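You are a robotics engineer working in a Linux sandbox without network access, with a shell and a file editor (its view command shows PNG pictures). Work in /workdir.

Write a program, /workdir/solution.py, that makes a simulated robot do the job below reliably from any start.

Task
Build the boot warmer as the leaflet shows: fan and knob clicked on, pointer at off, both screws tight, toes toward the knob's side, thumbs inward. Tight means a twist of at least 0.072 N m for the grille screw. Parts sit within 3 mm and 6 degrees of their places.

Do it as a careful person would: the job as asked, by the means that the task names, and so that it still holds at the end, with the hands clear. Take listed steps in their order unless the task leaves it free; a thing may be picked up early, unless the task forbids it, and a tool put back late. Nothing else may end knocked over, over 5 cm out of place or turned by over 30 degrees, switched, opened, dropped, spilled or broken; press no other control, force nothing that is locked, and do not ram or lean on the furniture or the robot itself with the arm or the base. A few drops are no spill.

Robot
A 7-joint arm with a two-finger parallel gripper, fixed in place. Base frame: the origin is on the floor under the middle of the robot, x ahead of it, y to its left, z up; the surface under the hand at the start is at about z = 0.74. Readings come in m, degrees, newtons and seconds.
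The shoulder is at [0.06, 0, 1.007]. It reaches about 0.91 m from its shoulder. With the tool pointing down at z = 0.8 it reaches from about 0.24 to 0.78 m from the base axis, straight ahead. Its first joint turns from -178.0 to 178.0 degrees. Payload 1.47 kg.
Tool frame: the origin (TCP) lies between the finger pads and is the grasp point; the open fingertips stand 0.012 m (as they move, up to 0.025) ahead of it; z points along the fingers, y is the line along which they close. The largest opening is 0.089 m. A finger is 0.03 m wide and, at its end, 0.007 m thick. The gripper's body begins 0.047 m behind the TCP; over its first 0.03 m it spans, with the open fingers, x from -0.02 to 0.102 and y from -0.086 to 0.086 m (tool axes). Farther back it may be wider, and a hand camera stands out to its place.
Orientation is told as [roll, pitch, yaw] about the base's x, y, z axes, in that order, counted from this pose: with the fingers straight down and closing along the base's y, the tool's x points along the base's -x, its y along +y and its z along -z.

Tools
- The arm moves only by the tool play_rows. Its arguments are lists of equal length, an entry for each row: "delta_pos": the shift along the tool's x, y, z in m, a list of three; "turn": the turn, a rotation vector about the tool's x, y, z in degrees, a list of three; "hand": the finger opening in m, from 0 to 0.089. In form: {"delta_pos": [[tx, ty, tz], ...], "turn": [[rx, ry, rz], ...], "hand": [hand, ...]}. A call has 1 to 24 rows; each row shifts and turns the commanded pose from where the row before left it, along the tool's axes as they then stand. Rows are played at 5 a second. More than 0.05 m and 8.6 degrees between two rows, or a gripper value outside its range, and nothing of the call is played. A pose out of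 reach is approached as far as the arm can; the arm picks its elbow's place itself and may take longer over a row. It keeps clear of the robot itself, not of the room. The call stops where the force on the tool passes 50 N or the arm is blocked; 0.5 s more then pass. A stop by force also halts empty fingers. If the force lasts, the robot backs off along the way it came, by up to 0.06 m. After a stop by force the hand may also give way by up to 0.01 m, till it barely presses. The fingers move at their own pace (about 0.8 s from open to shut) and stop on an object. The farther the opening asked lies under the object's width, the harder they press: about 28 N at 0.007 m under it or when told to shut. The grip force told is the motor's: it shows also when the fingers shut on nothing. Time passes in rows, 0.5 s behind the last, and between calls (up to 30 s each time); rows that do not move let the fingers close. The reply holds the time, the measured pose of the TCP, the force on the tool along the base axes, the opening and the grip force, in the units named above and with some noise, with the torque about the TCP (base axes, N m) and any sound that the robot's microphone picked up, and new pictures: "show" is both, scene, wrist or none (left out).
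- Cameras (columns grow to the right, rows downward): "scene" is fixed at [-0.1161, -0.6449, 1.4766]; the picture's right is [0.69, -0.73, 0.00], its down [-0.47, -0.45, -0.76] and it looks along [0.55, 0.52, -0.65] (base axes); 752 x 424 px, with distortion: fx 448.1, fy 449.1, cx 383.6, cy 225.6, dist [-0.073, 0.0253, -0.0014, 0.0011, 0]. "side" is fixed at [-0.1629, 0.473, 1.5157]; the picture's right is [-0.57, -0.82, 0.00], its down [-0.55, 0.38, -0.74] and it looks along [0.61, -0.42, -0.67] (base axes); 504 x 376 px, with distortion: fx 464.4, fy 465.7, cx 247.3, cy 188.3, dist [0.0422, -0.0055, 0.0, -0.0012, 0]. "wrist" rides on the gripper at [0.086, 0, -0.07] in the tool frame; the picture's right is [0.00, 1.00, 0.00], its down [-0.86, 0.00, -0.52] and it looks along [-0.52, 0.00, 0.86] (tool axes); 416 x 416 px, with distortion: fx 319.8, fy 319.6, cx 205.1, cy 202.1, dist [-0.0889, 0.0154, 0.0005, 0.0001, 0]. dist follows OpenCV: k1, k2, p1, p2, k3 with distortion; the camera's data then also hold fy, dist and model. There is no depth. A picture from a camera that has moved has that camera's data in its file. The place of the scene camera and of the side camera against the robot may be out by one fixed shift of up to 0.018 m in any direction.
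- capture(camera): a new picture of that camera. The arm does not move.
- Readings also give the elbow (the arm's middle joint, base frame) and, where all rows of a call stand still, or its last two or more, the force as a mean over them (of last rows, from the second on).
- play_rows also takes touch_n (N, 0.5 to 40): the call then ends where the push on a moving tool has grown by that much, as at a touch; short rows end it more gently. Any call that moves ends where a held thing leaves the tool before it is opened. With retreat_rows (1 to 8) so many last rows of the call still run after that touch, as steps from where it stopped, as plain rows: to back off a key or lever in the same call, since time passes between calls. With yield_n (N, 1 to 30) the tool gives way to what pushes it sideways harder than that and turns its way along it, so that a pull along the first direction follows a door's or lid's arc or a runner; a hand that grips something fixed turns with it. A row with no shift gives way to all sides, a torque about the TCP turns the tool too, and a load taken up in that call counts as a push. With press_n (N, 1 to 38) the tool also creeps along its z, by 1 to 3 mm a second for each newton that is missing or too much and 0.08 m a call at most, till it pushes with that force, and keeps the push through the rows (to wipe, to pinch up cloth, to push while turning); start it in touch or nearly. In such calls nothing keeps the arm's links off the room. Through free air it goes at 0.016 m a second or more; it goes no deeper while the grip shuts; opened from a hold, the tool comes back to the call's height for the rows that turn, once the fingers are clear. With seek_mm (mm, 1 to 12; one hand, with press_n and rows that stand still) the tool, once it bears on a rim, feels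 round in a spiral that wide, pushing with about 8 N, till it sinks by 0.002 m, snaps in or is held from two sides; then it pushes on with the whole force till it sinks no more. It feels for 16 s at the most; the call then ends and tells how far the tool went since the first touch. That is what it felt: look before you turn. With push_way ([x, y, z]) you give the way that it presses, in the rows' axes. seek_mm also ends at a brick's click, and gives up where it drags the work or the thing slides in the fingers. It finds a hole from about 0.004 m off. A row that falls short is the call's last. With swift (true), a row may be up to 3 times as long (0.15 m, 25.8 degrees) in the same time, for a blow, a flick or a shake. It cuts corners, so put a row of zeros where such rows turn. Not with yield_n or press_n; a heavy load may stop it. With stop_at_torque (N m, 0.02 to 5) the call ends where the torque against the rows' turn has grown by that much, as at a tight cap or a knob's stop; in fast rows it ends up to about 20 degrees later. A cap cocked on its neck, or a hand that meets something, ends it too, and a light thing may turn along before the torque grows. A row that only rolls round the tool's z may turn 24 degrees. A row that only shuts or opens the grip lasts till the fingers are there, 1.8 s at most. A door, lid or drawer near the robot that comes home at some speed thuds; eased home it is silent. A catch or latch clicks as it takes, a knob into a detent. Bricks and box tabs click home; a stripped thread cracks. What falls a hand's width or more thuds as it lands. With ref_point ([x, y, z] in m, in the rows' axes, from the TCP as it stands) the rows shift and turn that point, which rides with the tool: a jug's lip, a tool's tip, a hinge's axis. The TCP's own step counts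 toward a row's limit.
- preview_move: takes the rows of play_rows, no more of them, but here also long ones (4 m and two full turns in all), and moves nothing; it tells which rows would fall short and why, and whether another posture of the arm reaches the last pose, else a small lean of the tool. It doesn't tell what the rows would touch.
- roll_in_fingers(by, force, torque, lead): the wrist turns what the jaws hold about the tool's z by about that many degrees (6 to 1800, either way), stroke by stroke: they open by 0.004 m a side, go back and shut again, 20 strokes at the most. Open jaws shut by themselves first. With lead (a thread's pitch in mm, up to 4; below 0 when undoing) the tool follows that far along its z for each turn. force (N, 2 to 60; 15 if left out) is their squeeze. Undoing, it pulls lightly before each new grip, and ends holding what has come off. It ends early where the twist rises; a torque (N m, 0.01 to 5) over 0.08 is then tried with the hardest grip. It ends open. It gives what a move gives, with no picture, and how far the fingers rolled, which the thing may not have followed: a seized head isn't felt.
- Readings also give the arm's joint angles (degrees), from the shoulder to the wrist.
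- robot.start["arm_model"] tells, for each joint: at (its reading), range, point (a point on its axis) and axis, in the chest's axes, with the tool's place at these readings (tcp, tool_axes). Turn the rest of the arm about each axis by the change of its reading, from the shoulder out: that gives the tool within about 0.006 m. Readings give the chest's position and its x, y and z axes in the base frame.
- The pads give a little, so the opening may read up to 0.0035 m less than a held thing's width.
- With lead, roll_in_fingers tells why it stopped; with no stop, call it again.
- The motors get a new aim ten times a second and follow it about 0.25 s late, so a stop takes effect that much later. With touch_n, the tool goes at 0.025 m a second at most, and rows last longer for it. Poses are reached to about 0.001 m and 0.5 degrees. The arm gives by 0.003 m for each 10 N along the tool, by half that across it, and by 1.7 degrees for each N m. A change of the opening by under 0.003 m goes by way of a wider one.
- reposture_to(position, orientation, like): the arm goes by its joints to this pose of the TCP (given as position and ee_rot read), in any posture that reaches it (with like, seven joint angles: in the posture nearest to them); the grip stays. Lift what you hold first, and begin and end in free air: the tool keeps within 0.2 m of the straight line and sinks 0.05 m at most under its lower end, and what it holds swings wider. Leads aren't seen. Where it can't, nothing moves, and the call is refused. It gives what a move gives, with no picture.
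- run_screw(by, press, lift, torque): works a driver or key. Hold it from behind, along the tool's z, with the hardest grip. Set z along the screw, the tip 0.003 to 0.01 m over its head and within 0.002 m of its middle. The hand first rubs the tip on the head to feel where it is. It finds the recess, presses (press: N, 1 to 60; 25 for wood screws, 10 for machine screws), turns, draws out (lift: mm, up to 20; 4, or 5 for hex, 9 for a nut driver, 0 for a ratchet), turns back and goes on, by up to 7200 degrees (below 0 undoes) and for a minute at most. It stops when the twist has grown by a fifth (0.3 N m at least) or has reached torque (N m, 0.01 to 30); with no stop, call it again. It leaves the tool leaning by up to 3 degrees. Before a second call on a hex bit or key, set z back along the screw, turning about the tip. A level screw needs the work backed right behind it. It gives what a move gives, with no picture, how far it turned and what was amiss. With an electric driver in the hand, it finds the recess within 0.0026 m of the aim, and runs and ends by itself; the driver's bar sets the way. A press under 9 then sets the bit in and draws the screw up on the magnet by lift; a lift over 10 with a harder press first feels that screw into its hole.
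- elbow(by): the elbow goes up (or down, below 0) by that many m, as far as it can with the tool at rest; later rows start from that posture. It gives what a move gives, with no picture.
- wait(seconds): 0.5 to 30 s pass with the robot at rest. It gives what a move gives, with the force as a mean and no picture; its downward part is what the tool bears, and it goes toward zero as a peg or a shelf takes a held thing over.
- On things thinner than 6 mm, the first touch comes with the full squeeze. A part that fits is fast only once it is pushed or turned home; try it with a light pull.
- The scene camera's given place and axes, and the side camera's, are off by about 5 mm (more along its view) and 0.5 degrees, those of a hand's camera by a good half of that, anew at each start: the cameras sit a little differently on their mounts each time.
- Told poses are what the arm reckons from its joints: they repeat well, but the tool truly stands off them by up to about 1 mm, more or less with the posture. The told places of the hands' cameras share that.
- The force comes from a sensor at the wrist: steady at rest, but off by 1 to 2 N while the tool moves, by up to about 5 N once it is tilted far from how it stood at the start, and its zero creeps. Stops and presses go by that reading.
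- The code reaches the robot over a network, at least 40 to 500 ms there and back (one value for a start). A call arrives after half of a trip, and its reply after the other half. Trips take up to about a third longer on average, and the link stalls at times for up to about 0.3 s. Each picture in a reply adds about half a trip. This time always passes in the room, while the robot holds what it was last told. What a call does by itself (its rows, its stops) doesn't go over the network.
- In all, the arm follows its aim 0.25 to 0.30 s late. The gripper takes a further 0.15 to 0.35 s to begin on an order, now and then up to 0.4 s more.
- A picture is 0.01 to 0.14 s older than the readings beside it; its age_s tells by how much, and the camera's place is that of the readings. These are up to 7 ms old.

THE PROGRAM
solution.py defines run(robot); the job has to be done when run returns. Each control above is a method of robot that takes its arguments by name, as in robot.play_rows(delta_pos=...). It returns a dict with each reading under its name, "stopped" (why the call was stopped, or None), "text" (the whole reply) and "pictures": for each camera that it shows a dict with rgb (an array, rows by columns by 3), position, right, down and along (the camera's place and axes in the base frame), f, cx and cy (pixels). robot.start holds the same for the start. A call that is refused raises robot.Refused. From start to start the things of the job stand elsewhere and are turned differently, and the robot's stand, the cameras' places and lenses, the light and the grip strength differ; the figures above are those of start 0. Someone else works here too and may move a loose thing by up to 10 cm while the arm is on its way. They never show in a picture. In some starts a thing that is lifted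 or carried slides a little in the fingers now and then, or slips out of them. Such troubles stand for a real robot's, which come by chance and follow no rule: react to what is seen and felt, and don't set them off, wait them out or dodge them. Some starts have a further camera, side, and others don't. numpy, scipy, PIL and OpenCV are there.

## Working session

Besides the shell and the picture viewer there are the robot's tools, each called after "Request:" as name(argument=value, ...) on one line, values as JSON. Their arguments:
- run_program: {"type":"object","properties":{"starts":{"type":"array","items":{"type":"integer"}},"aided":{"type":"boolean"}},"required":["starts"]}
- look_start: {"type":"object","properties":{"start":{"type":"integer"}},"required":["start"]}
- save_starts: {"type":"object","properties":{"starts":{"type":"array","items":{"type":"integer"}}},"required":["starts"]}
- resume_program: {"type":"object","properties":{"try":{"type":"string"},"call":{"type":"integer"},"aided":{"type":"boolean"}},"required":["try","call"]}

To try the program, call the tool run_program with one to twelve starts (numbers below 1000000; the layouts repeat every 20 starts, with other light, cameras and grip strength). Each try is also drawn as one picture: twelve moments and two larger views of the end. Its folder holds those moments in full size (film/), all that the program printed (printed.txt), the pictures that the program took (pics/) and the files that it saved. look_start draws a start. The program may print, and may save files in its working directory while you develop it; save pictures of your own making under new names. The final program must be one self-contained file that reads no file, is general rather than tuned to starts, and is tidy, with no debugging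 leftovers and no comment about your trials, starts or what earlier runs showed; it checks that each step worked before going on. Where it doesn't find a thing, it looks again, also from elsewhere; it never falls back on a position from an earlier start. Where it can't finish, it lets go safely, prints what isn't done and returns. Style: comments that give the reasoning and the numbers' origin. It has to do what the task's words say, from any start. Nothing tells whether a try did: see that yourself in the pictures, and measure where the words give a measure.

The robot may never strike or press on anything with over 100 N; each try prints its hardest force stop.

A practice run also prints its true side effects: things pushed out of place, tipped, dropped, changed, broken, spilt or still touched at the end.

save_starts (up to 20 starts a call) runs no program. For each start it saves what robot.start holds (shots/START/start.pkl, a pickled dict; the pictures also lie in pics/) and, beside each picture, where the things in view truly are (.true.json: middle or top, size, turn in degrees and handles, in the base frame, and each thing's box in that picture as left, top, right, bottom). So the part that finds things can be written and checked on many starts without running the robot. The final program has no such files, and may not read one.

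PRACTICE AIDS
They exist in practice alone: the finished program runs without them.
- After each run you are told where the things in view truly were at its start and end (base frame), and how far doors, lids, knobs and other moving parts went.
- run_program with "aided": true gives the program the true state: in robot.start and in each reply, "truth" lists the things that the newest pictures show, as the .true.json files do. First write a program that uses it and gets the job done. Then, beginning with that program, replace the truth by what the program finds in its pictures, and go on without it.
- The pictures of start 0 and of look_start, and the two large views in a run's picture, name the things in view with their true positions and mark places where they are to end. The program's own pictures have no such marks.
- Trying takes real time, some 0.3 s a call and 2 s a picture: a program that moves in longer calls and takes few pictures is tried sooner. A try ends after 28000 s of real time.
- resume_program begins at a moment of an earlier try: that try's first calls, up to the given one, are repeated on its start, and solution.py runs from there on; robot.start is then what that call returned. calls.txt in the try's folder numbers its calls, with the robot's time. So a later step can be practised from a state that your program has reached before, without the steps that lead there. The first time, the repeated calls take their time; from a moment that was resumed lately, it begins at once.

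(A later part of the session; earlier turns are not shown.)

```bash
cd /workdir && cat src/i_handling.py src/h_steps.py
```

```text
# ---------------------------------------------------------------- looking, carrying, taking and setting down

class Setback(Exception):
    """A step did not go as it should, and may be tried again."""


def view_of(point, yaw, distance, tilt=0.0):
    """The tool pose from which the hand camera, standing toward yaw, has a point in the middle of its picture."""
    axes = tool_axes(yaw, tilt)
    return pose(point - axes @ carry(CAMERA, distance * UP), axes)


def overview(facing, widths=(50, 50)):
    """Two fans of views over the bench: straight down on its near half, slanted on its far half.

    The hand stays over 1.02 m, which is above everything on the bench, and short of the wall.
    """
    near, far = (np.linspace(-width, width, 1 + round(2 * width / step)) for width, step in zip(widths, (25, 20)))
    views = []
    for turns, radius, height, tilt in [(near[::-1], 0.44, 1.13, 31), (far, 0.56, 1.15, 51)]:
        for turn in facing + turns:
            axes = tool_axes(turn, tilt)
            views.append(pose([*(SHOULDER + radius * spin(turn)[:3, 0])[:2], height] - axes @ CAMERA[:3, 3], axes))
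    return views


class Handling:
    """What the robot does with any thing on the bench. held is the thing in the hand, and hold its pose in the tool frame."""

    def __init__(self, robot):
        self.robot, self.arm = robot, Arm(robot)
        self.bench = self.planner = None
        self.held = self.hold = self.first_sight = None
        self.doubted = None  # the thing that was last reached for
        self.held_opening = 0.0
        self.handled = set()  # the kinds of which one has been in the hand
        self.survey_turns = itertools.cycle((10, -8, 3))
        self.homes = {}  # where the things stood that are not parts, and must stand again

    # -- looking

    def views(self, poses):
        """Pictures from those of some poses in free air that the arm can take."""
        pictures = []
        for tool in poses:
            joints = self.arm.chain.solve(tool)
            if joints is not None and self.arm.swing(tool, joints):
                pictures.append(self.arm.look())
        return pictures

    def turn_over(self, base, height, turns):
        """Pictures with the tool upright over the base's middle, turned by its last joint alone."""
        spot = base[:3, 3] + height * UP
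        return self.views([pose(spot, tool_axes(azimuth(spot) + turn)) for turn in turns])

    def rise_to_survey(self):
        """Lifts the empty hand above the leaflet, which is 0.26 m tall, and opens it."""
        if self.planner:
            self.rise()
            facing = azimuth(self.arm.tool[:3, 3])
            self.travel(pose(SHOULDER + 0.42 * spin(facing)[:3, 0] + 0.05 * UP, tool_axes(facing)))
        else:
            self.arm.move(raised(self.arm.aim, max(0, 1.05 - self.arm.aim[2, 3])))
        self.arm.grip(WIDE_OPEN)

    def survey(self):
        """Finds the base, the hand camera's true place, the leaflet and the loose things."""
        self.rise_to_survey()
        rough, match = sight_base([Picture(self.robot.start["pictures"]["scene"])])
        if match < 0.6:
            rough, match = sight_base(self.views(overview(10, (100, 100))))
        facing = azimuth(rough[:3, 3])
        wide = self.views(overview(facing))
        base, _ = find_base(wide)
        high = self.turn_over(base, 0.2, (0, -120, 120))
        base, share = find_base(high) if len(high) == 3 else (base, 0)
        if share < 0.1:
            raise Setback("the base was not found")
        self.arm.mount, base = calibrate([high, self.turn_over(base, 0.095, (120, 0, -120))], wide, base)
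        self.arm.move(raised(self.arm.aim, 0.06))
        for picture in wide:
            picture.frame = picture.told @ self.arm.mount
        self.bench = Bench(base, find_leaflet(wide, base)[0], wide + high)
        self.planner = Planner(self.arm.chain, self.bench)
        self.bench.search(wide + high, LOOSE_KINDS)
        if self.bench.missing():
            self.look_everywhere(self.bench.missing())

    def look_everywhere(self, kinds):
        """Looks over the whole bench again, wider and each time from other places."""
        self.rise_to_survey()
        self.track_down(kinds, self.views(overview(azimuth(self.bench.base.frame[:3, 3]) + next(self.survey_turns), (62, 70))))

    def track_down(self, kinds, pictures):
        """Takes a close look at the likeliest places where some pictures suggest a missing thing."""
        for kind in [kind for kind in self.bench.missing() if kind in kinds]:
            visited = []
            for thing in self.bench.sightings(kind, pictures)[0]:
                if kind in self.bench.missing() and thing.score > 0.3 and len(visited) < 4 \
                        and all(np.linalg.norm(thing.middle - spot) > 0.015 + kind.shape.radius for spot in visited):
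                    visited.append(thing.middle)
                    self.bench.things.append(thing)
                    self.inspect(thing)

    def inspect(self, thing):
        """Finds how a thing lies, from close by and from three sides. If it is not there, it is forgotten."""
        distance = 0.16 + 1.5 * thing.kind.shape.radius
        self.bench.examine(thing, list(self.side_views(thing.middle, distance * np.array([1, 1.25, 1.6]), (0, 15, -10))))
        if thing.score < 0.45:
            self.bench.things.remove(thing)

    def look_again(self, thing):
        self.inspect(thing)
        if thing not in self.bench.things:
            self.look_around(thing.middle, [thing.kind])

    def side_views(self, point, distances, slants):
        """Pictures of a point from one side after another. The fingers lean by the first of the slants that can be had."""
        self.rise()
        self.arm.grip(WIDE_OPEN)
        for turn in (0, 100, -100):
            space = Space(self.bench.all())
            views = [view_of(point, azimuth(point) + turn * share, distance, tilt) for distance in distances
                     for share, tilt in [(1, slant) for slant in slants] + [(0.6, 31), (0.3, 45), (0.1, 60)]]
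            view = next((view for view in views if self.planner.reach_cost([view], space) < np.inf
                         and self.planner.has_room(space, view, None, WIDE_OPEN, None, 0.02)), None)
            if view is not None:
                self.travel(view)
                self.go(view)
                yield self.arm.look()

    def look_around(self, point, kinds):
        """Looks for missing things near a point, and if they are not there, everywhere."""
        pictures = list(self.side_views(np.r_[point[:2], TABLE], (0.34, 0.42), (15, 0)))
        kinds = kinds + [thing.kind for picture in pictures for thing in self.bench.review(picture)]
        self.track_down(kinds, pictures)
        if set(kinds) & set(self.bench.missing()):
            self.look_everywhere(kinds)

    def review(self, target=None):
        """Takes a picture and checks the bench against it. What has been moved is looked for at once."""
        gone = self.bench.review(self.arm.look(), target)
        for thing in gone:
            if thing.kind in self.bench.missing():
                self.look_around(thing.middle, [other.kind for other in gone])
        if gone:
            raise Setback(f"the {gone[0].kind.name} was not where it had been")

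    # -- moving

    def load(self):
        return None if self.held is None else carry(self.hold, self.held.kind.shape.skin)

    def grips(self):
        """The fingers are asked to shut well under the thing's width, so they close in when it is lost."""
        return self.arm.opening > self.held_opening - max(2.5 * MM, 0.15 * min(self.held_opening, 0.035))

    def check_grip(self):
        if self.held and not self.grips():
            raise Setback(f"the {self.held.kind.name} slipped out of the fingers")

    def go(self, tool, touch=None, stride=0.04):
        """A straight move that has to arrive."""
        arrived = self.arm.move(tool, touch, stride, rest=1)
        self.check_grip()
        if not arrived:
            raise Setback(f"a move fell short ({self.arm.reply['stopped']})")

    def rise(self, extra=0.0):
        """Takes the hand straight up from among the parts."""
        above = next(self.planner.aloft(self.arm.aim, self.arm.opening, self.load(), self.arm.joints, extra), None)
        goal = above[0] if above else raised(self.arm.aim, max(0.03, TABLE + 0.22 - self.arm.aim[2, 3]))
        if gap_between(self.arm.aim, goal)[0] > 2 * MM:
            self.arm.move(goal)
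            self.check_grip()

    def travel(self, goal):
        """Goes up and over to a pose from which the way to a goal is straight and free.

        The robot makes its own check of such a way; where it refuses, higher ways are tried.
        """
        for extra in (0, 0.06, 0.13, 0.2):
            self.rise(extra)
            for stops in itertools.islice(self.planner.routes(self.arm.joints, goal, self.arm.opening, self.load(), extra), 4):
                before = self.arm.tool
                arrived = all(self.arm.swing(*stop) for stop in stops)
                self.check_grip()
                if arrived:
                    return
                if gap_between(before, self.arm.tool)[0] > MM:
                    break
        raise Setback("no free way was found")

    # -- taking and setting down

    def take(self, way):
        """Looks at a thing from afar and from close by, takes it and lifts it off the bench."""
        thing, grasp = way.thing, way.grasp

        def tool():
            return raised(grasp.tool(turned(thing, way.skew)), grasp.feel)

        self.doubted = thing
        self.planner.tried.append(tool())
        self.rise()
        self.arm.grip(grasp.opening)
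        self.travel(backed(tool(), LOOK))
        for close in (False, True):
            planned = thing.frame
            if close:
                self.go(backed(tool(), LOOK))
            self.review(thing if close else None)
            space = Space(self.bench.all(but=[thing]))
            if gap_between(planned, thing.frame)[1] > 20 or space.hand_room(tool(), grasp.opening) < 0.3 * MM:
                raise Setback(f"the {thing.kind.name} needs another grasp")
        self.go(backed(tool(), 0.04))
        touched = not self.arm.move(tool(), touch=4, rest=1)
        if gap_between(self.arm.tool, tool())[0] > 3 * MM:
            raise Setback(f"the fingers met something on their way to the {thing.kind.name}")
        if touched or grasp.feel and not self.arm.move(raised(tool(), -grasp.feel - 2 * MM), touch=1.5, stride=MM):
            self.arm.move(raised(self.arm.tool, 0.6 * MM))
        self.arm.grip(grasp.width - SQUEEZE)
        if not -4.5 * MM < self.arm.opening - grasp.width < 2.5 * MM + 0.6 * MM * abs(way.skew):
            self.arm.grip(grasp.opening)
            raise Setback(f"the fingers did not close on the {thing.kind.name} as they should")
        # The pads centre the thing between them and turn it square; along them it stays where it stood.
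        off = carry(inverse(self.arm.tool), tool()[:3, 3] - grasp.feel * UP) * [1, 0, 1]
        self.held, self.hold, self.held_opening = thing, shifted(grasp.hold, off), self.arm.opening
        self.bench.things.remove(thing)
        self.handled.add(thing.kind)
        picture = self.arm.look()
        self.first_sight = Tracing(picture, thing.kind.shape, picture.tool @ self.hold), self.hold
        self.go(raised(tool(), 0.03), stride=0.015)

    def check_hold(self, picture):
        """Follows a thing that has slid between the pads, down by its weight or up where it was pushed, and tilted in doing so."""
        tool, (tracing, gripped) = picture.tool, self.first_sight
        closing, pads = tool[:3, 1], (tip_depth(self.held_opening) - 8 * MM) * UP
        up = unit(UP - closing * closing[2])
        freedom = np.array([[*up, 0, 0, 0], [*np.cross(tool[:3, :3] @ pads, closing), *closing]])
        agreement = functools.partial(tracing.agreement, picture)
        starts = [tool @ self.hold @ inverse(gripped)]
        unmoved = agreement(starts[0])
        if unmoved < 0.45:
            starts += sorted((nudged(tool, np.array([slide * MM, np.radians(tilt)]) @ freedom)
                              for slide in np.arange(-12, 5, 1.5) for tilt in range(-10, 11, 2)), key=agreement)[-3:]
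        best = max((fit(tracing, start, [picture], freedom, (3, 2, 2))[0] for start in starts), key=agreement)
        # A screw's edges are partly reflections, which move by themselves, so it takes more to believe them.
        if agreement(best) > max((1.7 if self.held.kind is SCREW else 1.15) * unmoved + 0.03, 0.25):
            self.hold = inverse(tool) @ best @ gripped

    def let_go(self, gap):
        """Opens the hand where it is; the thing is taken to stay where it was held."""
        thing = self.held
        thing.frame = self.arm.tool @ self.hold
        self.held = None
        self.bench.things.append(thing)
        self.arm.settle()
        self.arm.grip(self.held_opening + 2 * gap)
        return thing

    def set_down(self, goal):
        """Brings the held thing to a pose on the bench, by touch, and leaves it there."""
        self.travel(raised(goal @ inverse(self.hold), 0.02))
        self.check_hold(self.arm.look())
        self.go(raised(goal @ inverse(self.hold), 0.02))
        self.arm.move(raised(self.arm.aim, -0.026), touch=2, stride=3 * MM)
        self.check_grip()
        thing = self.let_go(4 * MM)
        thing.frame = goal
        self.rise()

    def free_spots(self, thing):
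        return self.planner.free_spots(thing, [Thing(kind, frame) for kind, frame in self.homes.items()])

    def shift(self, thing, onward=None):
        """Takes a thing to a free spot in easy reach."""
        way = self.planner.to_bench(thing, self.free_spots(thing), onward)
        if way.grasp:
            self.take(way)
            self.set_down(way.goal)
        else:
            self.drag(thing)
        if thing.fallen or not way.grasp:
            self.look_again(thing)

    def drag(self, thing):
        """Where the fingers cannot get round a thing, they press lightly on its top and draw it away."""
        tools = self.planner.to_drag(thing)
        if not tools:
            raise Setback(f"no way was found to take the {thing.kind.name}")
        self.doubted = thing
        self.rise()
        self.arm.grip(0)
        self.travel(raised(tools[0], 0.015))
        self.go(raised(tools[0], 0.015))
        self.arm.move(raised(tools[0], -6 * MM), touch=2, stride=2 * MM)
        self.arm.move(shifted(self.arm.aim, tools[1][:3, 3] - tools[0][:3, 3] - 0.7 * MM * UP), touch=10, stride=5 * MM)
        self.go(raised(self.arm.aim, 0.02))

    def stand_up(self, thing):
        """A step toward having a fallen thing on its foot. It may first need a place and a turn that suit the arm."""
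        spots = self.free_spots(thing)
        way = self.planner.to_upright(thing, spots[:2])
        if way.grasp:
            self.take(way)
            self.set_down(way.goal)
            self.look_again(thing)
        elif not self.clear_way(lambda ignore: self.planner.to_bench(thing, spots[:1], ignore=ignore).grasp, [thing.frame]):
            self.shift(thing, lambda stand_in: self.planner.to_upright(stand_in, [stand_in.middle], [thing]).cost)

    def clear_way(self, works, near):
        """Moves a loose part aside without which a step could be planned. Tells whether there was one."""
        loose = [thing for thing in self.bench.things if not thing.fitted and thing.kind not in (BLOCK, DRIVER)]
        blockers = [thing for thing in loose if 0.005 < min(apart(thing.frame, frame) for frame in near) < 0.25]
        if not blockers or works([]) or not works(blockers):
            return False
        for thing in sorted(blockers, key=lambda thing: -min(apart(thing.frame, frame) for frame in near)):
            if works(rest := [other for other in blockers if other is not thing]):
                blockers = rest
        for thing in blockers:
            self.shift(thing)
        return bool(blockers)

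    def recover(self):
        """After a setback: puts back what is still held and looks closely at it, or looks for what has fallen."""
        if self.held and self.grips():
            try:
                self.go(raised(self.arm.aim, 0.02))
                self.set_down(self.held.frame)
            except Setback as setback:
                print(f"setback: {setback}")
        if self.held:
            kind, where = self.held.kind, carry(self.arm.tool @ self.hold, self.held.kind.shape.middle)
            if self.grips():
                self.arm.move(raised(self.arm.aim, TABLE - self.arm.aim[2, 3]), touch=2)
                self.bench.things.remove(self.let_go(4 * MM))
            self.held = None
            self.look_around(where, [kind])
        elif self.doubted in self.bench.things and not self.doubted.fitted:
            self.look_again(self.doubted)
        self.doubted = None
        self.rise()
# ---------------------------------------------------------------- the leaflet's steps

class Seat:
    """A part's place on the base, in mm from the middle of its top: where the foot ends up and where it first meets
    its mate, which way it is turned, and by how much it may drop home where the hand cannot follow it."""

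    def __init__(self, kind, at, foot, entry, yaw=0, slack=0, floor=None, clicks=False, mouth=None):
        self.kind, self.frame = kind, spin(yaw, np.array([*at, foot]) * MM)
        self.depth, self.slack, self.clicks = (entry - foot) * MM, slack * MM, clicks
        self.floor = None if floor is None else floor * MM  # the fingers must stay so high over the foot
        self.mouth = None if mouth is None else Mark(mouth(entry - foot), 1)  # the dark opening of a mate that has play
        self.forces = (1.5, 2) if kind is SCREW else (3, 7, 12, 20)  # N; a screw, held by its round head, tips easily
        self.thing, self.turned = None, 0.0

    def goals(self, base):
        same = twins(SCREW if self.kind is FAN else self.kind)  # the fan may go on at any turn
        return [base @ self.frame @ twin for twin in same]


def leaflet_steps():
    """The seats in the leaflet's order. A screw's seat is where it stands on its thread, before it is turned."""
    wide, narrow = functools.partial(oblong, 33.2, 23.2), functools.partial(oblong, 18.2, 12.2)
    return [Seat(FAN, POCKET, -35, -22, clicks=True), Seat(FILTER, POCKET, -8, 0, floor=9.2), Seat(GRILLE, POCKET, 0, 8),
            *[Seat(SCREW, at, -6.7, 4, floor=12.5, mouth=functools.partial(circle, 6.2)) for at in SCREW_HOLES],
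            Seat(KNOB, KNOB_SHAFT, 0, 12, clicks=True),  # its pointer is then toward -x, where OFF is printed
            *[Seat(POD, at, -31, 0, slack=12, floor=21) for at in BOOT_SOCKETS],
            *[Seat(BOOT_TUBE, at, -19, 0, floor=21) for at in BOOT_SOCKETS],
            *[Seat(COLLAR, at, 0, 91, slack=26, mouth=wide) for at in BOOT_SOCKETS],
            *[Seat(BOOT, at, 72, 91, mouth=wide) for at in BOOT_SOCKETS],
            *[Seat(GLOVE_TUBE, at, -22, 0, floor=24) for at in GLOVE_SOCKETS],
            *[Seat(GLOVE, at, 27, 43, yaw, mouth=narrow) for at, yaw in zip(GLOVE_SOCKETS, (0, 180))]]
```

```bash
cd /workdir && cat src/j_job.py
```

```text
# ---------------------------------------------------------------- the job

# Where a part meets the rim instead of going in, it is tried beside that. The mates' chamfers catch it
# within 1.4 mm. Offsets are along the pads and across them in mm, and about the upright in degrees.
RETRIES = [(0, 0, 0), (1.8, 0, 0), (-1.8, 0, 0), (0, 1.8, 0), (0, -1.8, 0), (0, 0, 4), (0, 0, -4), (3.6, 0, 0), (-3.6, 0, 0),
           (1.8, 1.8, 0), (-1.8, -1.8, 0), (1.8, -1.8, 0), (-1.8, 1.8, 0)]
HANDLE, GRIP_BEHIND = 33 * MM, 50 * MM  # the driver's width where it is held, and how far behind its neck that is
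THREAD = 5.3 * MM  # how far a screw goes down from standing on its thread
TWIST = 0.2  # N m: nearly three times the 0.072 asked for, as the wrist's reading is good to about 0.03


def driver_hold(lean, grip):
    """The driver's pose in the tool frame, when the middle of its handle is so far ahead of the TCP."""
    return pose(grip * UP, rotation([0, lean, 0])) @ pose(GRIP_BEHIND * UP)


def levered(tip, yaw, tilt, slope, pivot):
    """The tool pose for a driver whose tip is at a point and which points toward yaw and down by slope,
    when its handle turns between the pads about pivot (in the tool frame)."""
    axes, slope = tool_axes(yaw, tilt), np.radians(slope)
    along = spin(yaw)[:3, 0] * np.cos(slope) - UP * np.sin(slope)
    return pose(tip - (SHAFT + GRIP_BEHIND) * along - axes @ pivot, axes)


class Job(Handling):

    def __init__(self, robot):
        super().__init__(robot)
        self.seats = leaflet_steps()
        self.base_is_known = True
        self.loose_screws = [seat for seat in self.seats if seat.kind is SCREW]

    def attempt(self, step, *arguments, times=10):
        """Does a step, and again after each setback."""
        self.planner.tried.clear()
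        for attempt in range(times):
            try:
                if attempt:
                    self.recover()
                return step(*arguments)
            except (Setback, self.robot.Refused) as setback:
                print(f"setback: {setback}")
        raise Setback("too many setbacks")

    def build(self):
        self.survey()
        for seat in self.seats:
            if seat.kind is KNOB:
                self.attempt(self.tighten_screws, times=20)
                self.attempt(self.tidy)
            self.attempt(self.fit_part, seat)
            print(f"fitted: {seat.kind.name}")
        self.rise_to_survey()

    def loose(self, kind):
        """The loose things of a kind; if none is known, they are looked for."""
        if all(thing.fitted for thing in self.bench.of(kind)):
            self.look_everywhere([kind])
        found = [thing for thing in self.bench.of(kind) if not thing.fitted]
        if not found:
            raise Setback(f"no {kind.name} was found")
        return found

    def check_base(self, picture, reaches):
        """Finds the base afresh, since it stands loose and the arm's errors change with its posture."""
        others = self.bench.shapes(but=[self.bench.base])
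        if self.held:
            others.append((self.held.kind.shape, picture.tool @ self.hold))
        frame, share = fit(BASE.shape, self.bench.base.frame, [picture], LEVEL, reaches, others)
        if share > 0.22:
            self.bench.move_base(frame)
        return share > 0.22

    def look_at_base(self):
        """A picture from above the base, which has to be there."""
        picture = self.arm.look()
        self.base_is_known = self.check_base(picture, (10, 6, 4, 3, 2))
        if not self.base_is_known:
            raise Setback("the base was not where it had been")
        return picture

    def find_base_again(self):
        self.rise_to_survey()
        pictures = self.views(overview(azimuth(self.bench.base.frame[:3, 3])))
        frame, share = find_base(pictures)
        if share < 0.22:
            raise Setback("the base was not found")
        self.bench.move_base(frame)
        self.base_is_known = True

    # -- parts

    def plan(self, seat, things, ignore=()):
        best = NO_WAY
        for thing in things:
            best = self.planner.to_seat(thing, seat, ignore, best)
        return best

    def fit_part(self, seat):
        if not seat.thing:
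            self.bring(seat)
        self.check_seated(seat)

    def prepare(self, seat):
        """Clears the base, stands a part up and makes room for it, as far as is needed. Gives the way to the seat."""
        for _ in range(6):
            strays = sorted(self.bench.strays(), key=lambda thing: thing.kind is seat.kind)
            things = strays or self.loose(seat.kind)
            standing = [thing for thing in things if not thing.fallen]
            if strays and (len(strays) > 1 or strays[0].kind is not seat.kind):
                self.shift(strays[0])
            elif (way := self.plan(seat, standing)).grasp:
                return way
            elif not standing:
                self.stand_up(things[len(self.planner.tried) // 4 % len(things)])
            elif not self.clear_way(lambda ignore: self.plan(seat, standing, ignore).grasp,
                                    [thing.frame for thing in standing] + [self.bench.base.frame @ seat.frame]):
                thing = standing[len(self.planner.tried) % len(standing)]
                self.shift(thing, lambda stand_in: self.planner.to_seat(stand_in, seat, [thing]).cost)
        raise Setback(f"no way was found to fit the {seat.kind.name}")

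    def bring(self, seat):
        way = self.prepare(seat)
        goal = inverse(self.bench.base.frame) @ way.goal
        self.take(way)
        self.insert(seat, goal, way.short)
        seat.thing = self.let_go(3 * MM)
        seat.thing.frame, seat.thing.fitted = self.bench.base.frame @ goal, True
        self.go(raised(self.arm.aim, 0.045), stride=0.015)
        self.rise()

    def find_mouth(self, seat, picture):
        """How far the mate's opening lies from its due place: the grille and the tubes have about 1.5 mm of play."""
        if seat.mouth:
            due, held = self.bench.base.frame @ seat.frame, [(self.held.kind.shape, picture.tool @ self.hold)]
            found, share = fit(seat.mouth, due, [picture], LEVEL[:2], (4, 3, 2), held)
            if share > 0.6 and apart(found, due) < 2.5 * MM:
                return found[:3, 3] - due[:3, 3]
        return np.zeros(3)

    def insert(self, seat, goal, short):
        """Takes the held part to its seat; goal is its pose there, in the base's frame."""
        def tool(above, offset=(0, 0, 0)):
            frame = self.bench.base.frame @ goal
            across = unit((frame @ inverse(self.hold))[:3, 1] * [1, 1, 0])
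            by = MM * (offset[0] * np.cross(across, UP) + offset[1] * across) + above * UP
            return shifted(frame, by) @ spin(offset[2]) @ inverse(self.hold)

        self.travel(tool(seat.depth + 0.012))
        picture = self.look_at_base()
        self.check_hold(picture)
        mouth = self.find_mouth(seat, picture)
        self.go(tool(seat.depth + 0.014))
        for offset in np.array(RETRIES) * (0.6 if seat.kind is SCREW else 1):
            picture = self.arm.look()
            self.check_hold(picture)
            self.check_base(picture, (4, 3, 2))
            rim = shifted(tool(seat.depth, offset), mouth)
            if self.enter(seat, rim) and self.press_home(seat, tool(0, offset), short):
                return
            self.go(raised(self.arm.aim, rim[2, 3] + 0.011 - self.arm.aim[2, 3]), stride=0.01)
        raise Setback(f"the {seat.kind.name} did not go in")

    def enter(self, seat, rim):
        """Lowers the part a little way past its mate's rim. Tells whether it got past.

        The joints stick by up to 1 mm, so the way down is in steps that each make up for the last one's error.
        At 5 mm a second, the arm's lag adds only 4 N to a touch, which does not yet tilt the part in the fingers.
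        """
        for above in (8, 5, 2.5):
            self.go(raised(rim, above * MM))
            self.arm.aim = self.arm.tool
        entered = any(self.arm.move(raised(rim, -2.5 * MM), touch=force, stride=MM) for force in seat.forces[:2])
        self.check_grip()
        return entered

    def press_home(self, seat, home, short):
        """Pushes the part down by touch, with more force where it rubs or has to click. Tells whether it went in."""
        if seat.mouth:  # the part takes its loose mate along to where both belong
            self.arm.move(raised(home, self.arm.aim[2, 3] - home[2, 3]), touch=3, stride=MM)
        self.arm.heard = ""
        for force in seat.forces:
            self.arm.move(raised(home, short or -(2 + force / 3) * MM), touch=force, stride=(1 if seat.kind is SCREW else 3.5) * MM)
            self.check_grip()
            left = self.arm.tool[2, 3] - home[2, 3] - short
            if "snap" in self.arm.heard if seat.clicks else left < 1.5 * MM:
                break
            if force > 3 and left > seat.depth - short - 4 * MM:
                return False
        self.arm.settle()
        if seat.clicks:  # where the sound was missed, a light pull does not lift the part
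            return "snap" in self.arm.heard or left < 2.5 * MM and not self.arm.move(raised(self.arm.aim, 5 * MM), touch=4, stride=MM)
        if seat.kind is SCREW and left < 4 * MM:  # a screw that has tipped over comes as low, but does not resist sideways
            there = self.arm.aim
            caught = not self.arm.move(shifted(there, 4 * MM * self.bench.base.frame[:3, 0]), touch=1.5, stride=0.6 * MM)
            self.go(there)
            return caught
        return left < 4 * MM  # the part may hang lower in the fingers than was seen

    def sitting(self, thing):
        """How high over its place a fitted thing shows, or None if it does not show there at all.

        The first picture is from where the hand is. Where that leaves a doubt, more are taken from other sides.
        """
        heights, curves = np.arange(-2, 100 if thing.kind is COLLAR else 32) * MM, []
        for picture in itertools.chain([self.arm.look()], self.side_views(thing.middle, (0.2, 0.26, 0.34), (-10, 0, 15))):
            self.check_base(picture, (6, 4, 3, 2))
            if picture.shows(carry(thing.frame, thing.kind.shape.skin)).mean() > 0.6:
                others = [(other.kind.body, other.frame) for other in self.bench.all(but=[thing])]
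                curves.append([borne_out(thing.kind.shape, raised(thing.frame, height), [picture], others) for height in heights])
                shares = np.mean(curves, 0)
                if shares.max() > 0.45 and heights[shares.argmax()] < 2.5 * MM:
                    break
        if not curves or shares.max() < 0.3:
            return None
        return heights[shares.argmax()] if shares.max() > 1.2 * shares[heights < 2.5 * MM].max() else 0.0

    def check_seated(self, seat):
        """A part that is seen off its seat counts as loose again. One that is seen nowhere is where it was felt to go."""
        thing, height = seat.thing, self.sitting(seat.thing)
        if height is None:
            self.bench.things.remove(thing)
            self.look_around(thing.middle, [thing.kind])
            if thing.kind in self.bench.missing():
                self.bench.things.append(thing)
                print(f"the {thing.kind.name} was felt to go in, but could not be seen there")
                return
        if height != 0:
            seat.thing, thing.fitted, thing.frame = None, False, raised(thing.frame, height or 0)
            raise Setback(f"the {thing.kind.name} did not stay in its place")

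    # -- screws

    def driver_grasp(self, driver, ignore=()):
        """From above, across the handle, with the tool's x toward the tip and the fingertips 6 mm over the bench.

        The handle is round, so the hand may lean away from what stands close by. None if there is no room.
        """
        space, middle = Space(self.bench.all(but=[driver, *ignore])), carry(driver.frame, -GRIP_BEHIND * UP)
        for roll in (0, 6, -6, 12, -12):
            axes = tool_axes(heading(driver.frame[:3, 2])) @ rotation([roll, 0, 0])
            tool = pose(middle - axes[:, 2] * (tip_depth(HANDLE) - (10 - abs(roll) / 4) * MM), axes)
            grasp = Grasp(HANDLE, inverse(tool) @ driver.frame, 0)
            if self.planner.pick_room(grasp, driver.frame, space) > 1.5 * MM:
                return grasp
        return None

    def in_socket(self, outward, height, share):
        """The tool's pose with the driver's tip at a boot socket, so far outward and so high (mm), and a share of the
        way from square to the fingers to along them.

        At first the tool leans 47 degrees toward the tip, so that the handle stays clear of the base.
        """
        base = self.bench.base.frame
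        tip = carry(base, np.array([-outward, BOOT_SOCKETS[0][1], height]) * MM)
        return levered(tip, heading(-base[:3, 0]), -47 * (1 - share), 50 + 40 * share, 14.5 * MM * UP)

    def lay_down(self, home, pivot):
        """The tool's poses while the driver's tip rests on the bench and the handle is lowered."""
        tip, yaw = [*carry(home, SHAFT * UP)[:2], TABLE + MM], heading(home[:3, 2])
        return [levered(tip, yaw, 45 * (1 - share), 45 - 38 * share, pivot) for share in np.linspace(0, 1, 11)]

    def driver_home(self, home, ignore=()):
        """The place nearest the driver's own where the hand has room to lay it down and open, or None."""
        space, aside = Space(self.bench.all(but=ignore)), unit(np.cross(UP, home[:3, 2]))
        for across, along in sorted(itertools.product((0, 12, -12, 24, -24), (0, 20, -20)), key=np.linalg.norm):
            place = shifted(home, MM * (across * aside + along * np.cross(aside, UP)))
            poses, body = self.lay_down(place, 20 * MM * UP), carry(place, DRIVER.shape.skin)
            if (self.bench.top.distance(body).max() < -0.01 or across == along == 0) and space.room(body + 5 * MM * UP) > 3 * MM \
                    and all(space.hand_room(tool, HANDLE + 0.01) > 2 * MM for tool in poses):
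                return place
        return None

    def driver_has_room(self, driver, ignore=()):
        space = Space(self.bench.all(but=[driver, *ignore]))
        return self.driver_grasp(driver, ignore) and self.driver_home(self.homes[DRIVER], [driver, *ignore]) is not None \
            and all(space.hand_room(self.in_socket(110, -18, share), HANDLE) > 3 * MM for share in np.linspace(0, 1, 11))

    def follow_driver(self):
        """Finds how the driver leans, to some 5 degrees, and how it has slid, by its yellow neck; its steel is too faint."""
        picture = self.arm.look()
        mask = np.ones_like(picture.clear)

        def match(state):
            return colour_match(DRIVER, picture.tool @ driver_hold(*state), [picture], [mask])

        rough = max(itertools.product(range(-20, 105, 4), (4 * MM, 12 * MM, 20 * MM)), key=match)
        best = max(itertools.product(rough[0] + np.arange(-4, 4.1), rough[1] + np.arange(-6, 6.1, 2) * MM), key=match)
        if match(best) < 0.3:
            raise Setback("the screwdriver was not seen in the hand")
        self.hold = driver_hold(*best)
        return best

    def take_driver(self):
        driver = self.loose(DRIVER)[0]
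        if DRIVER not in self.handled:
            self.homes[DRIVER] = driver.frame
        if not self.driver_has_room(driver):
            self.clear_way(lambda ignore: self.driver_has_room(driver, ignore), [driver.frame, self.bench.base.frame])
        grasp = self.driver_grasp(driver)
        if not grasp:
            self.drag(driver)
            raise Setback("the hand had no room at the screwdriver")
        self.take(Transfer(0, driver, grasp))
        self.arm.grip(0)
        self.held_opening = self.arm.opening

    def set_driver_straight(self):
        """Levers the driver round between the pads till it points along the fingers.

        Its tip goes into a boot socket, whose walls are 71.6 and 112.4 mm from the base's middle, and the hand swings
        over it. It ends against the outer wall, 1.2 mm farther than the shaft allows, since it springs back by that.
        """
        def tip_at(outward, height):
            tool, point = self.in_socket(outward, height, 1 - slant), np.array([-outward, BOOT_SOCKETS[0][1], height]) * MM
            return shifted(tool, carry(self.bench.base.frame, point) - carry(tool @ self.hold, SHAFT * UP))

        slant = np.clip(np.degrees(np.arctan2(self.hold[0, 2], self.hold[2, 2])) / 87, 0, 1)
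        self.travel(tip_at(92 - 26 * slant, 46))
        self.look_at_base()
        self.go(tip_at(92 - 26 * slant, 46))
        self.go(tip_at(92 + 14 * slant, -16), touch=4)
        if slant < 0.1:
            self.go(self.in_socket(66, -18, 1))
        for share in np.linspace(1 - slant, 1, 2 + int(9 * slant))[1:]:
            self.go(self.in_socket(110.8, -18, share))
        self.go(self.in_socket(98, -18, 1))
        self.go(raised(self.arm.aim, 0.06))
        lean, grip = self.follow_driver()
        if abs(lean) > 12:
            raise Setback("the screwdriver did not come straight")
        self.hold = driver_hold(0, grip)

    def drive(self, seat):
        """Runs a screw down with the upright driver till the wrist reads the twist, twice in a row."""
        def over(height):
            point = carry(self.bench.base.frame, [*seat.frame[:2, 3], height])
            return pose(point + (self.hold[2, 3] + SHAFT) * UP, tool_axes(azimuth(point)))

        self.travel(over(0.04))
        self.go(over(0.04))
        self.look_at_base()
        self.go(over(0.024))
        if self.arm.move(over(-0.004), touch=2, stride=1.5 * MM):
            raise Setback("the screwdriver did not meet the screw's head")
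        self.go(raised(self.arm.aim, 6 * MM))
        tight = 0
        for _ in range(10):
            self.arm.note(self.robot.run_screw(by=3000, press=6, lift=4, torque=TWIST))
            self.arm.aim, reply = self.arm.tool, self.arm.reply
            self.check_grip()
            seat.turned += reply["turned"]
            tight = tight + 1 if "twist" in str(reply["stopped"]) else 0
            if tight > 1 and reply["turned"] < 90 or reply["stopped"] and not tight:
                break
        # The driver has leant over a little meanwhile; its tip is at the screw.
        tip = carry(inverse(self.arm.tool) @ self.bench.base.frame, [*seat.frame[:2, 3], 0.01])
        self.hold = driver_hold(np.degrees(tip[0] / (SHAFT + GRIP_BEHIND)), self.hold[2, 3] - GRIP_BEHIND)
        self.go(raised(self.arm.aim, 0.02))
        if tight < 2:
            raise Setback(f"a screw did not come tight ({reply['stopped']})")
        # The thread takes some six turns. A stop much sooner may be the bit wedged beside the head, so it has to repeat.
        if seat.turned < 1000:
            seat.turned = np.inf
            raise Setback("a screw came tight too soon")

    def put_driver_back(self):
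        self.rise()
        home = self.driver_home(self.homes[DRIVER])
        if home is None:
            raise Setback("the screwdriver's place is taken")
        first, *arc = self.lay_down(home, self.follow_driver()[1] * UP)
        self.travel(raised(first, 0.02))
        self.go(raised(first, 0.02))
        self.arm.move(raised(first, -6 * MM), touch=1.5, stride=3 * MM)
        for tool in arc:
            self.go(tool)
        self.arm.move(raised(self.arm.aim, -0.012), touch=3, stride=3 * MM)
        self.let_go(5 * MM).frame = home
        self.rise()

    def recover(self):
        """The driver is kept in the hand after a setback, unless it has been lost or the base has to be looked for."""
        if self.held and self.held.kind is DRIVER and self.grips():
            self.rise()
            if not self.base_is_known:
                self.put_driver_back()
        else:
            super().recover()
        if not self.base_is_known:
            self.find_base_again()

    def tighten_screws(self):
        if self.loose_screws and not self.held:
            self.take_driver()
        while self.loose_screws:
            self.set_driver_straight()
            self.drive(self.loose_screws[0])
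            screw = self.loose_screws.pop(0).thing
            screw.frame = raised(screw.frame, -THREAD)
            print("tightened: screw")
        if self.held:
            self.put_driver_back()

    def tidy(self):
        """Checks that the driver lies where it lay, well within the 50 mm and 30 degrees allowed, or puts it there."""
        driver, home = self.loose(DRIVER)[0], self.homes[DRIVER]
        grasp = self.driver_grasp(driver)
        if grasp:
            self.arm.grip(grasp.opening)
            self.travel(backed(grasp.tool(driver.frame), LOOK))
            self.review(driver)
        if np.linalg.norm(driver.middle - carry(home, DRIVER.shape.middle)) > 0.04 or angle_between(driver.frame[:3, 2], home[:3, 2]) > 20:
            self.take_driver()
            self.set_down(home)
            raise Setback("the screwdriver had come to lie off its place")

    def give_up(self):
        """Leaves what is held on the bench, and tells what is not done."""
        for _ in range(3 if self.planner else 0):
            try:
                self.recover()
                if self.held:
                    self.put_driver_back()
                self.rise_to_survey()
                break
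            except (Setback, self.robot.Refused) as setback:
                print(f"setback: {setback}")
        steps = [f"fit a {seat.kind.name}" for seat in self.seats if not seat.thing] + ["tighten a screw"] * len(self.loose_screws)
        print("not done: " + (", ".join(steps) or "the last checks"))


def run(robot):
    job = Job(robot)
    try:
        job.build()
    except (Setback, robot.Refused) as setback:
        print(f"stopped: {setback}")
        job.give_up()
```

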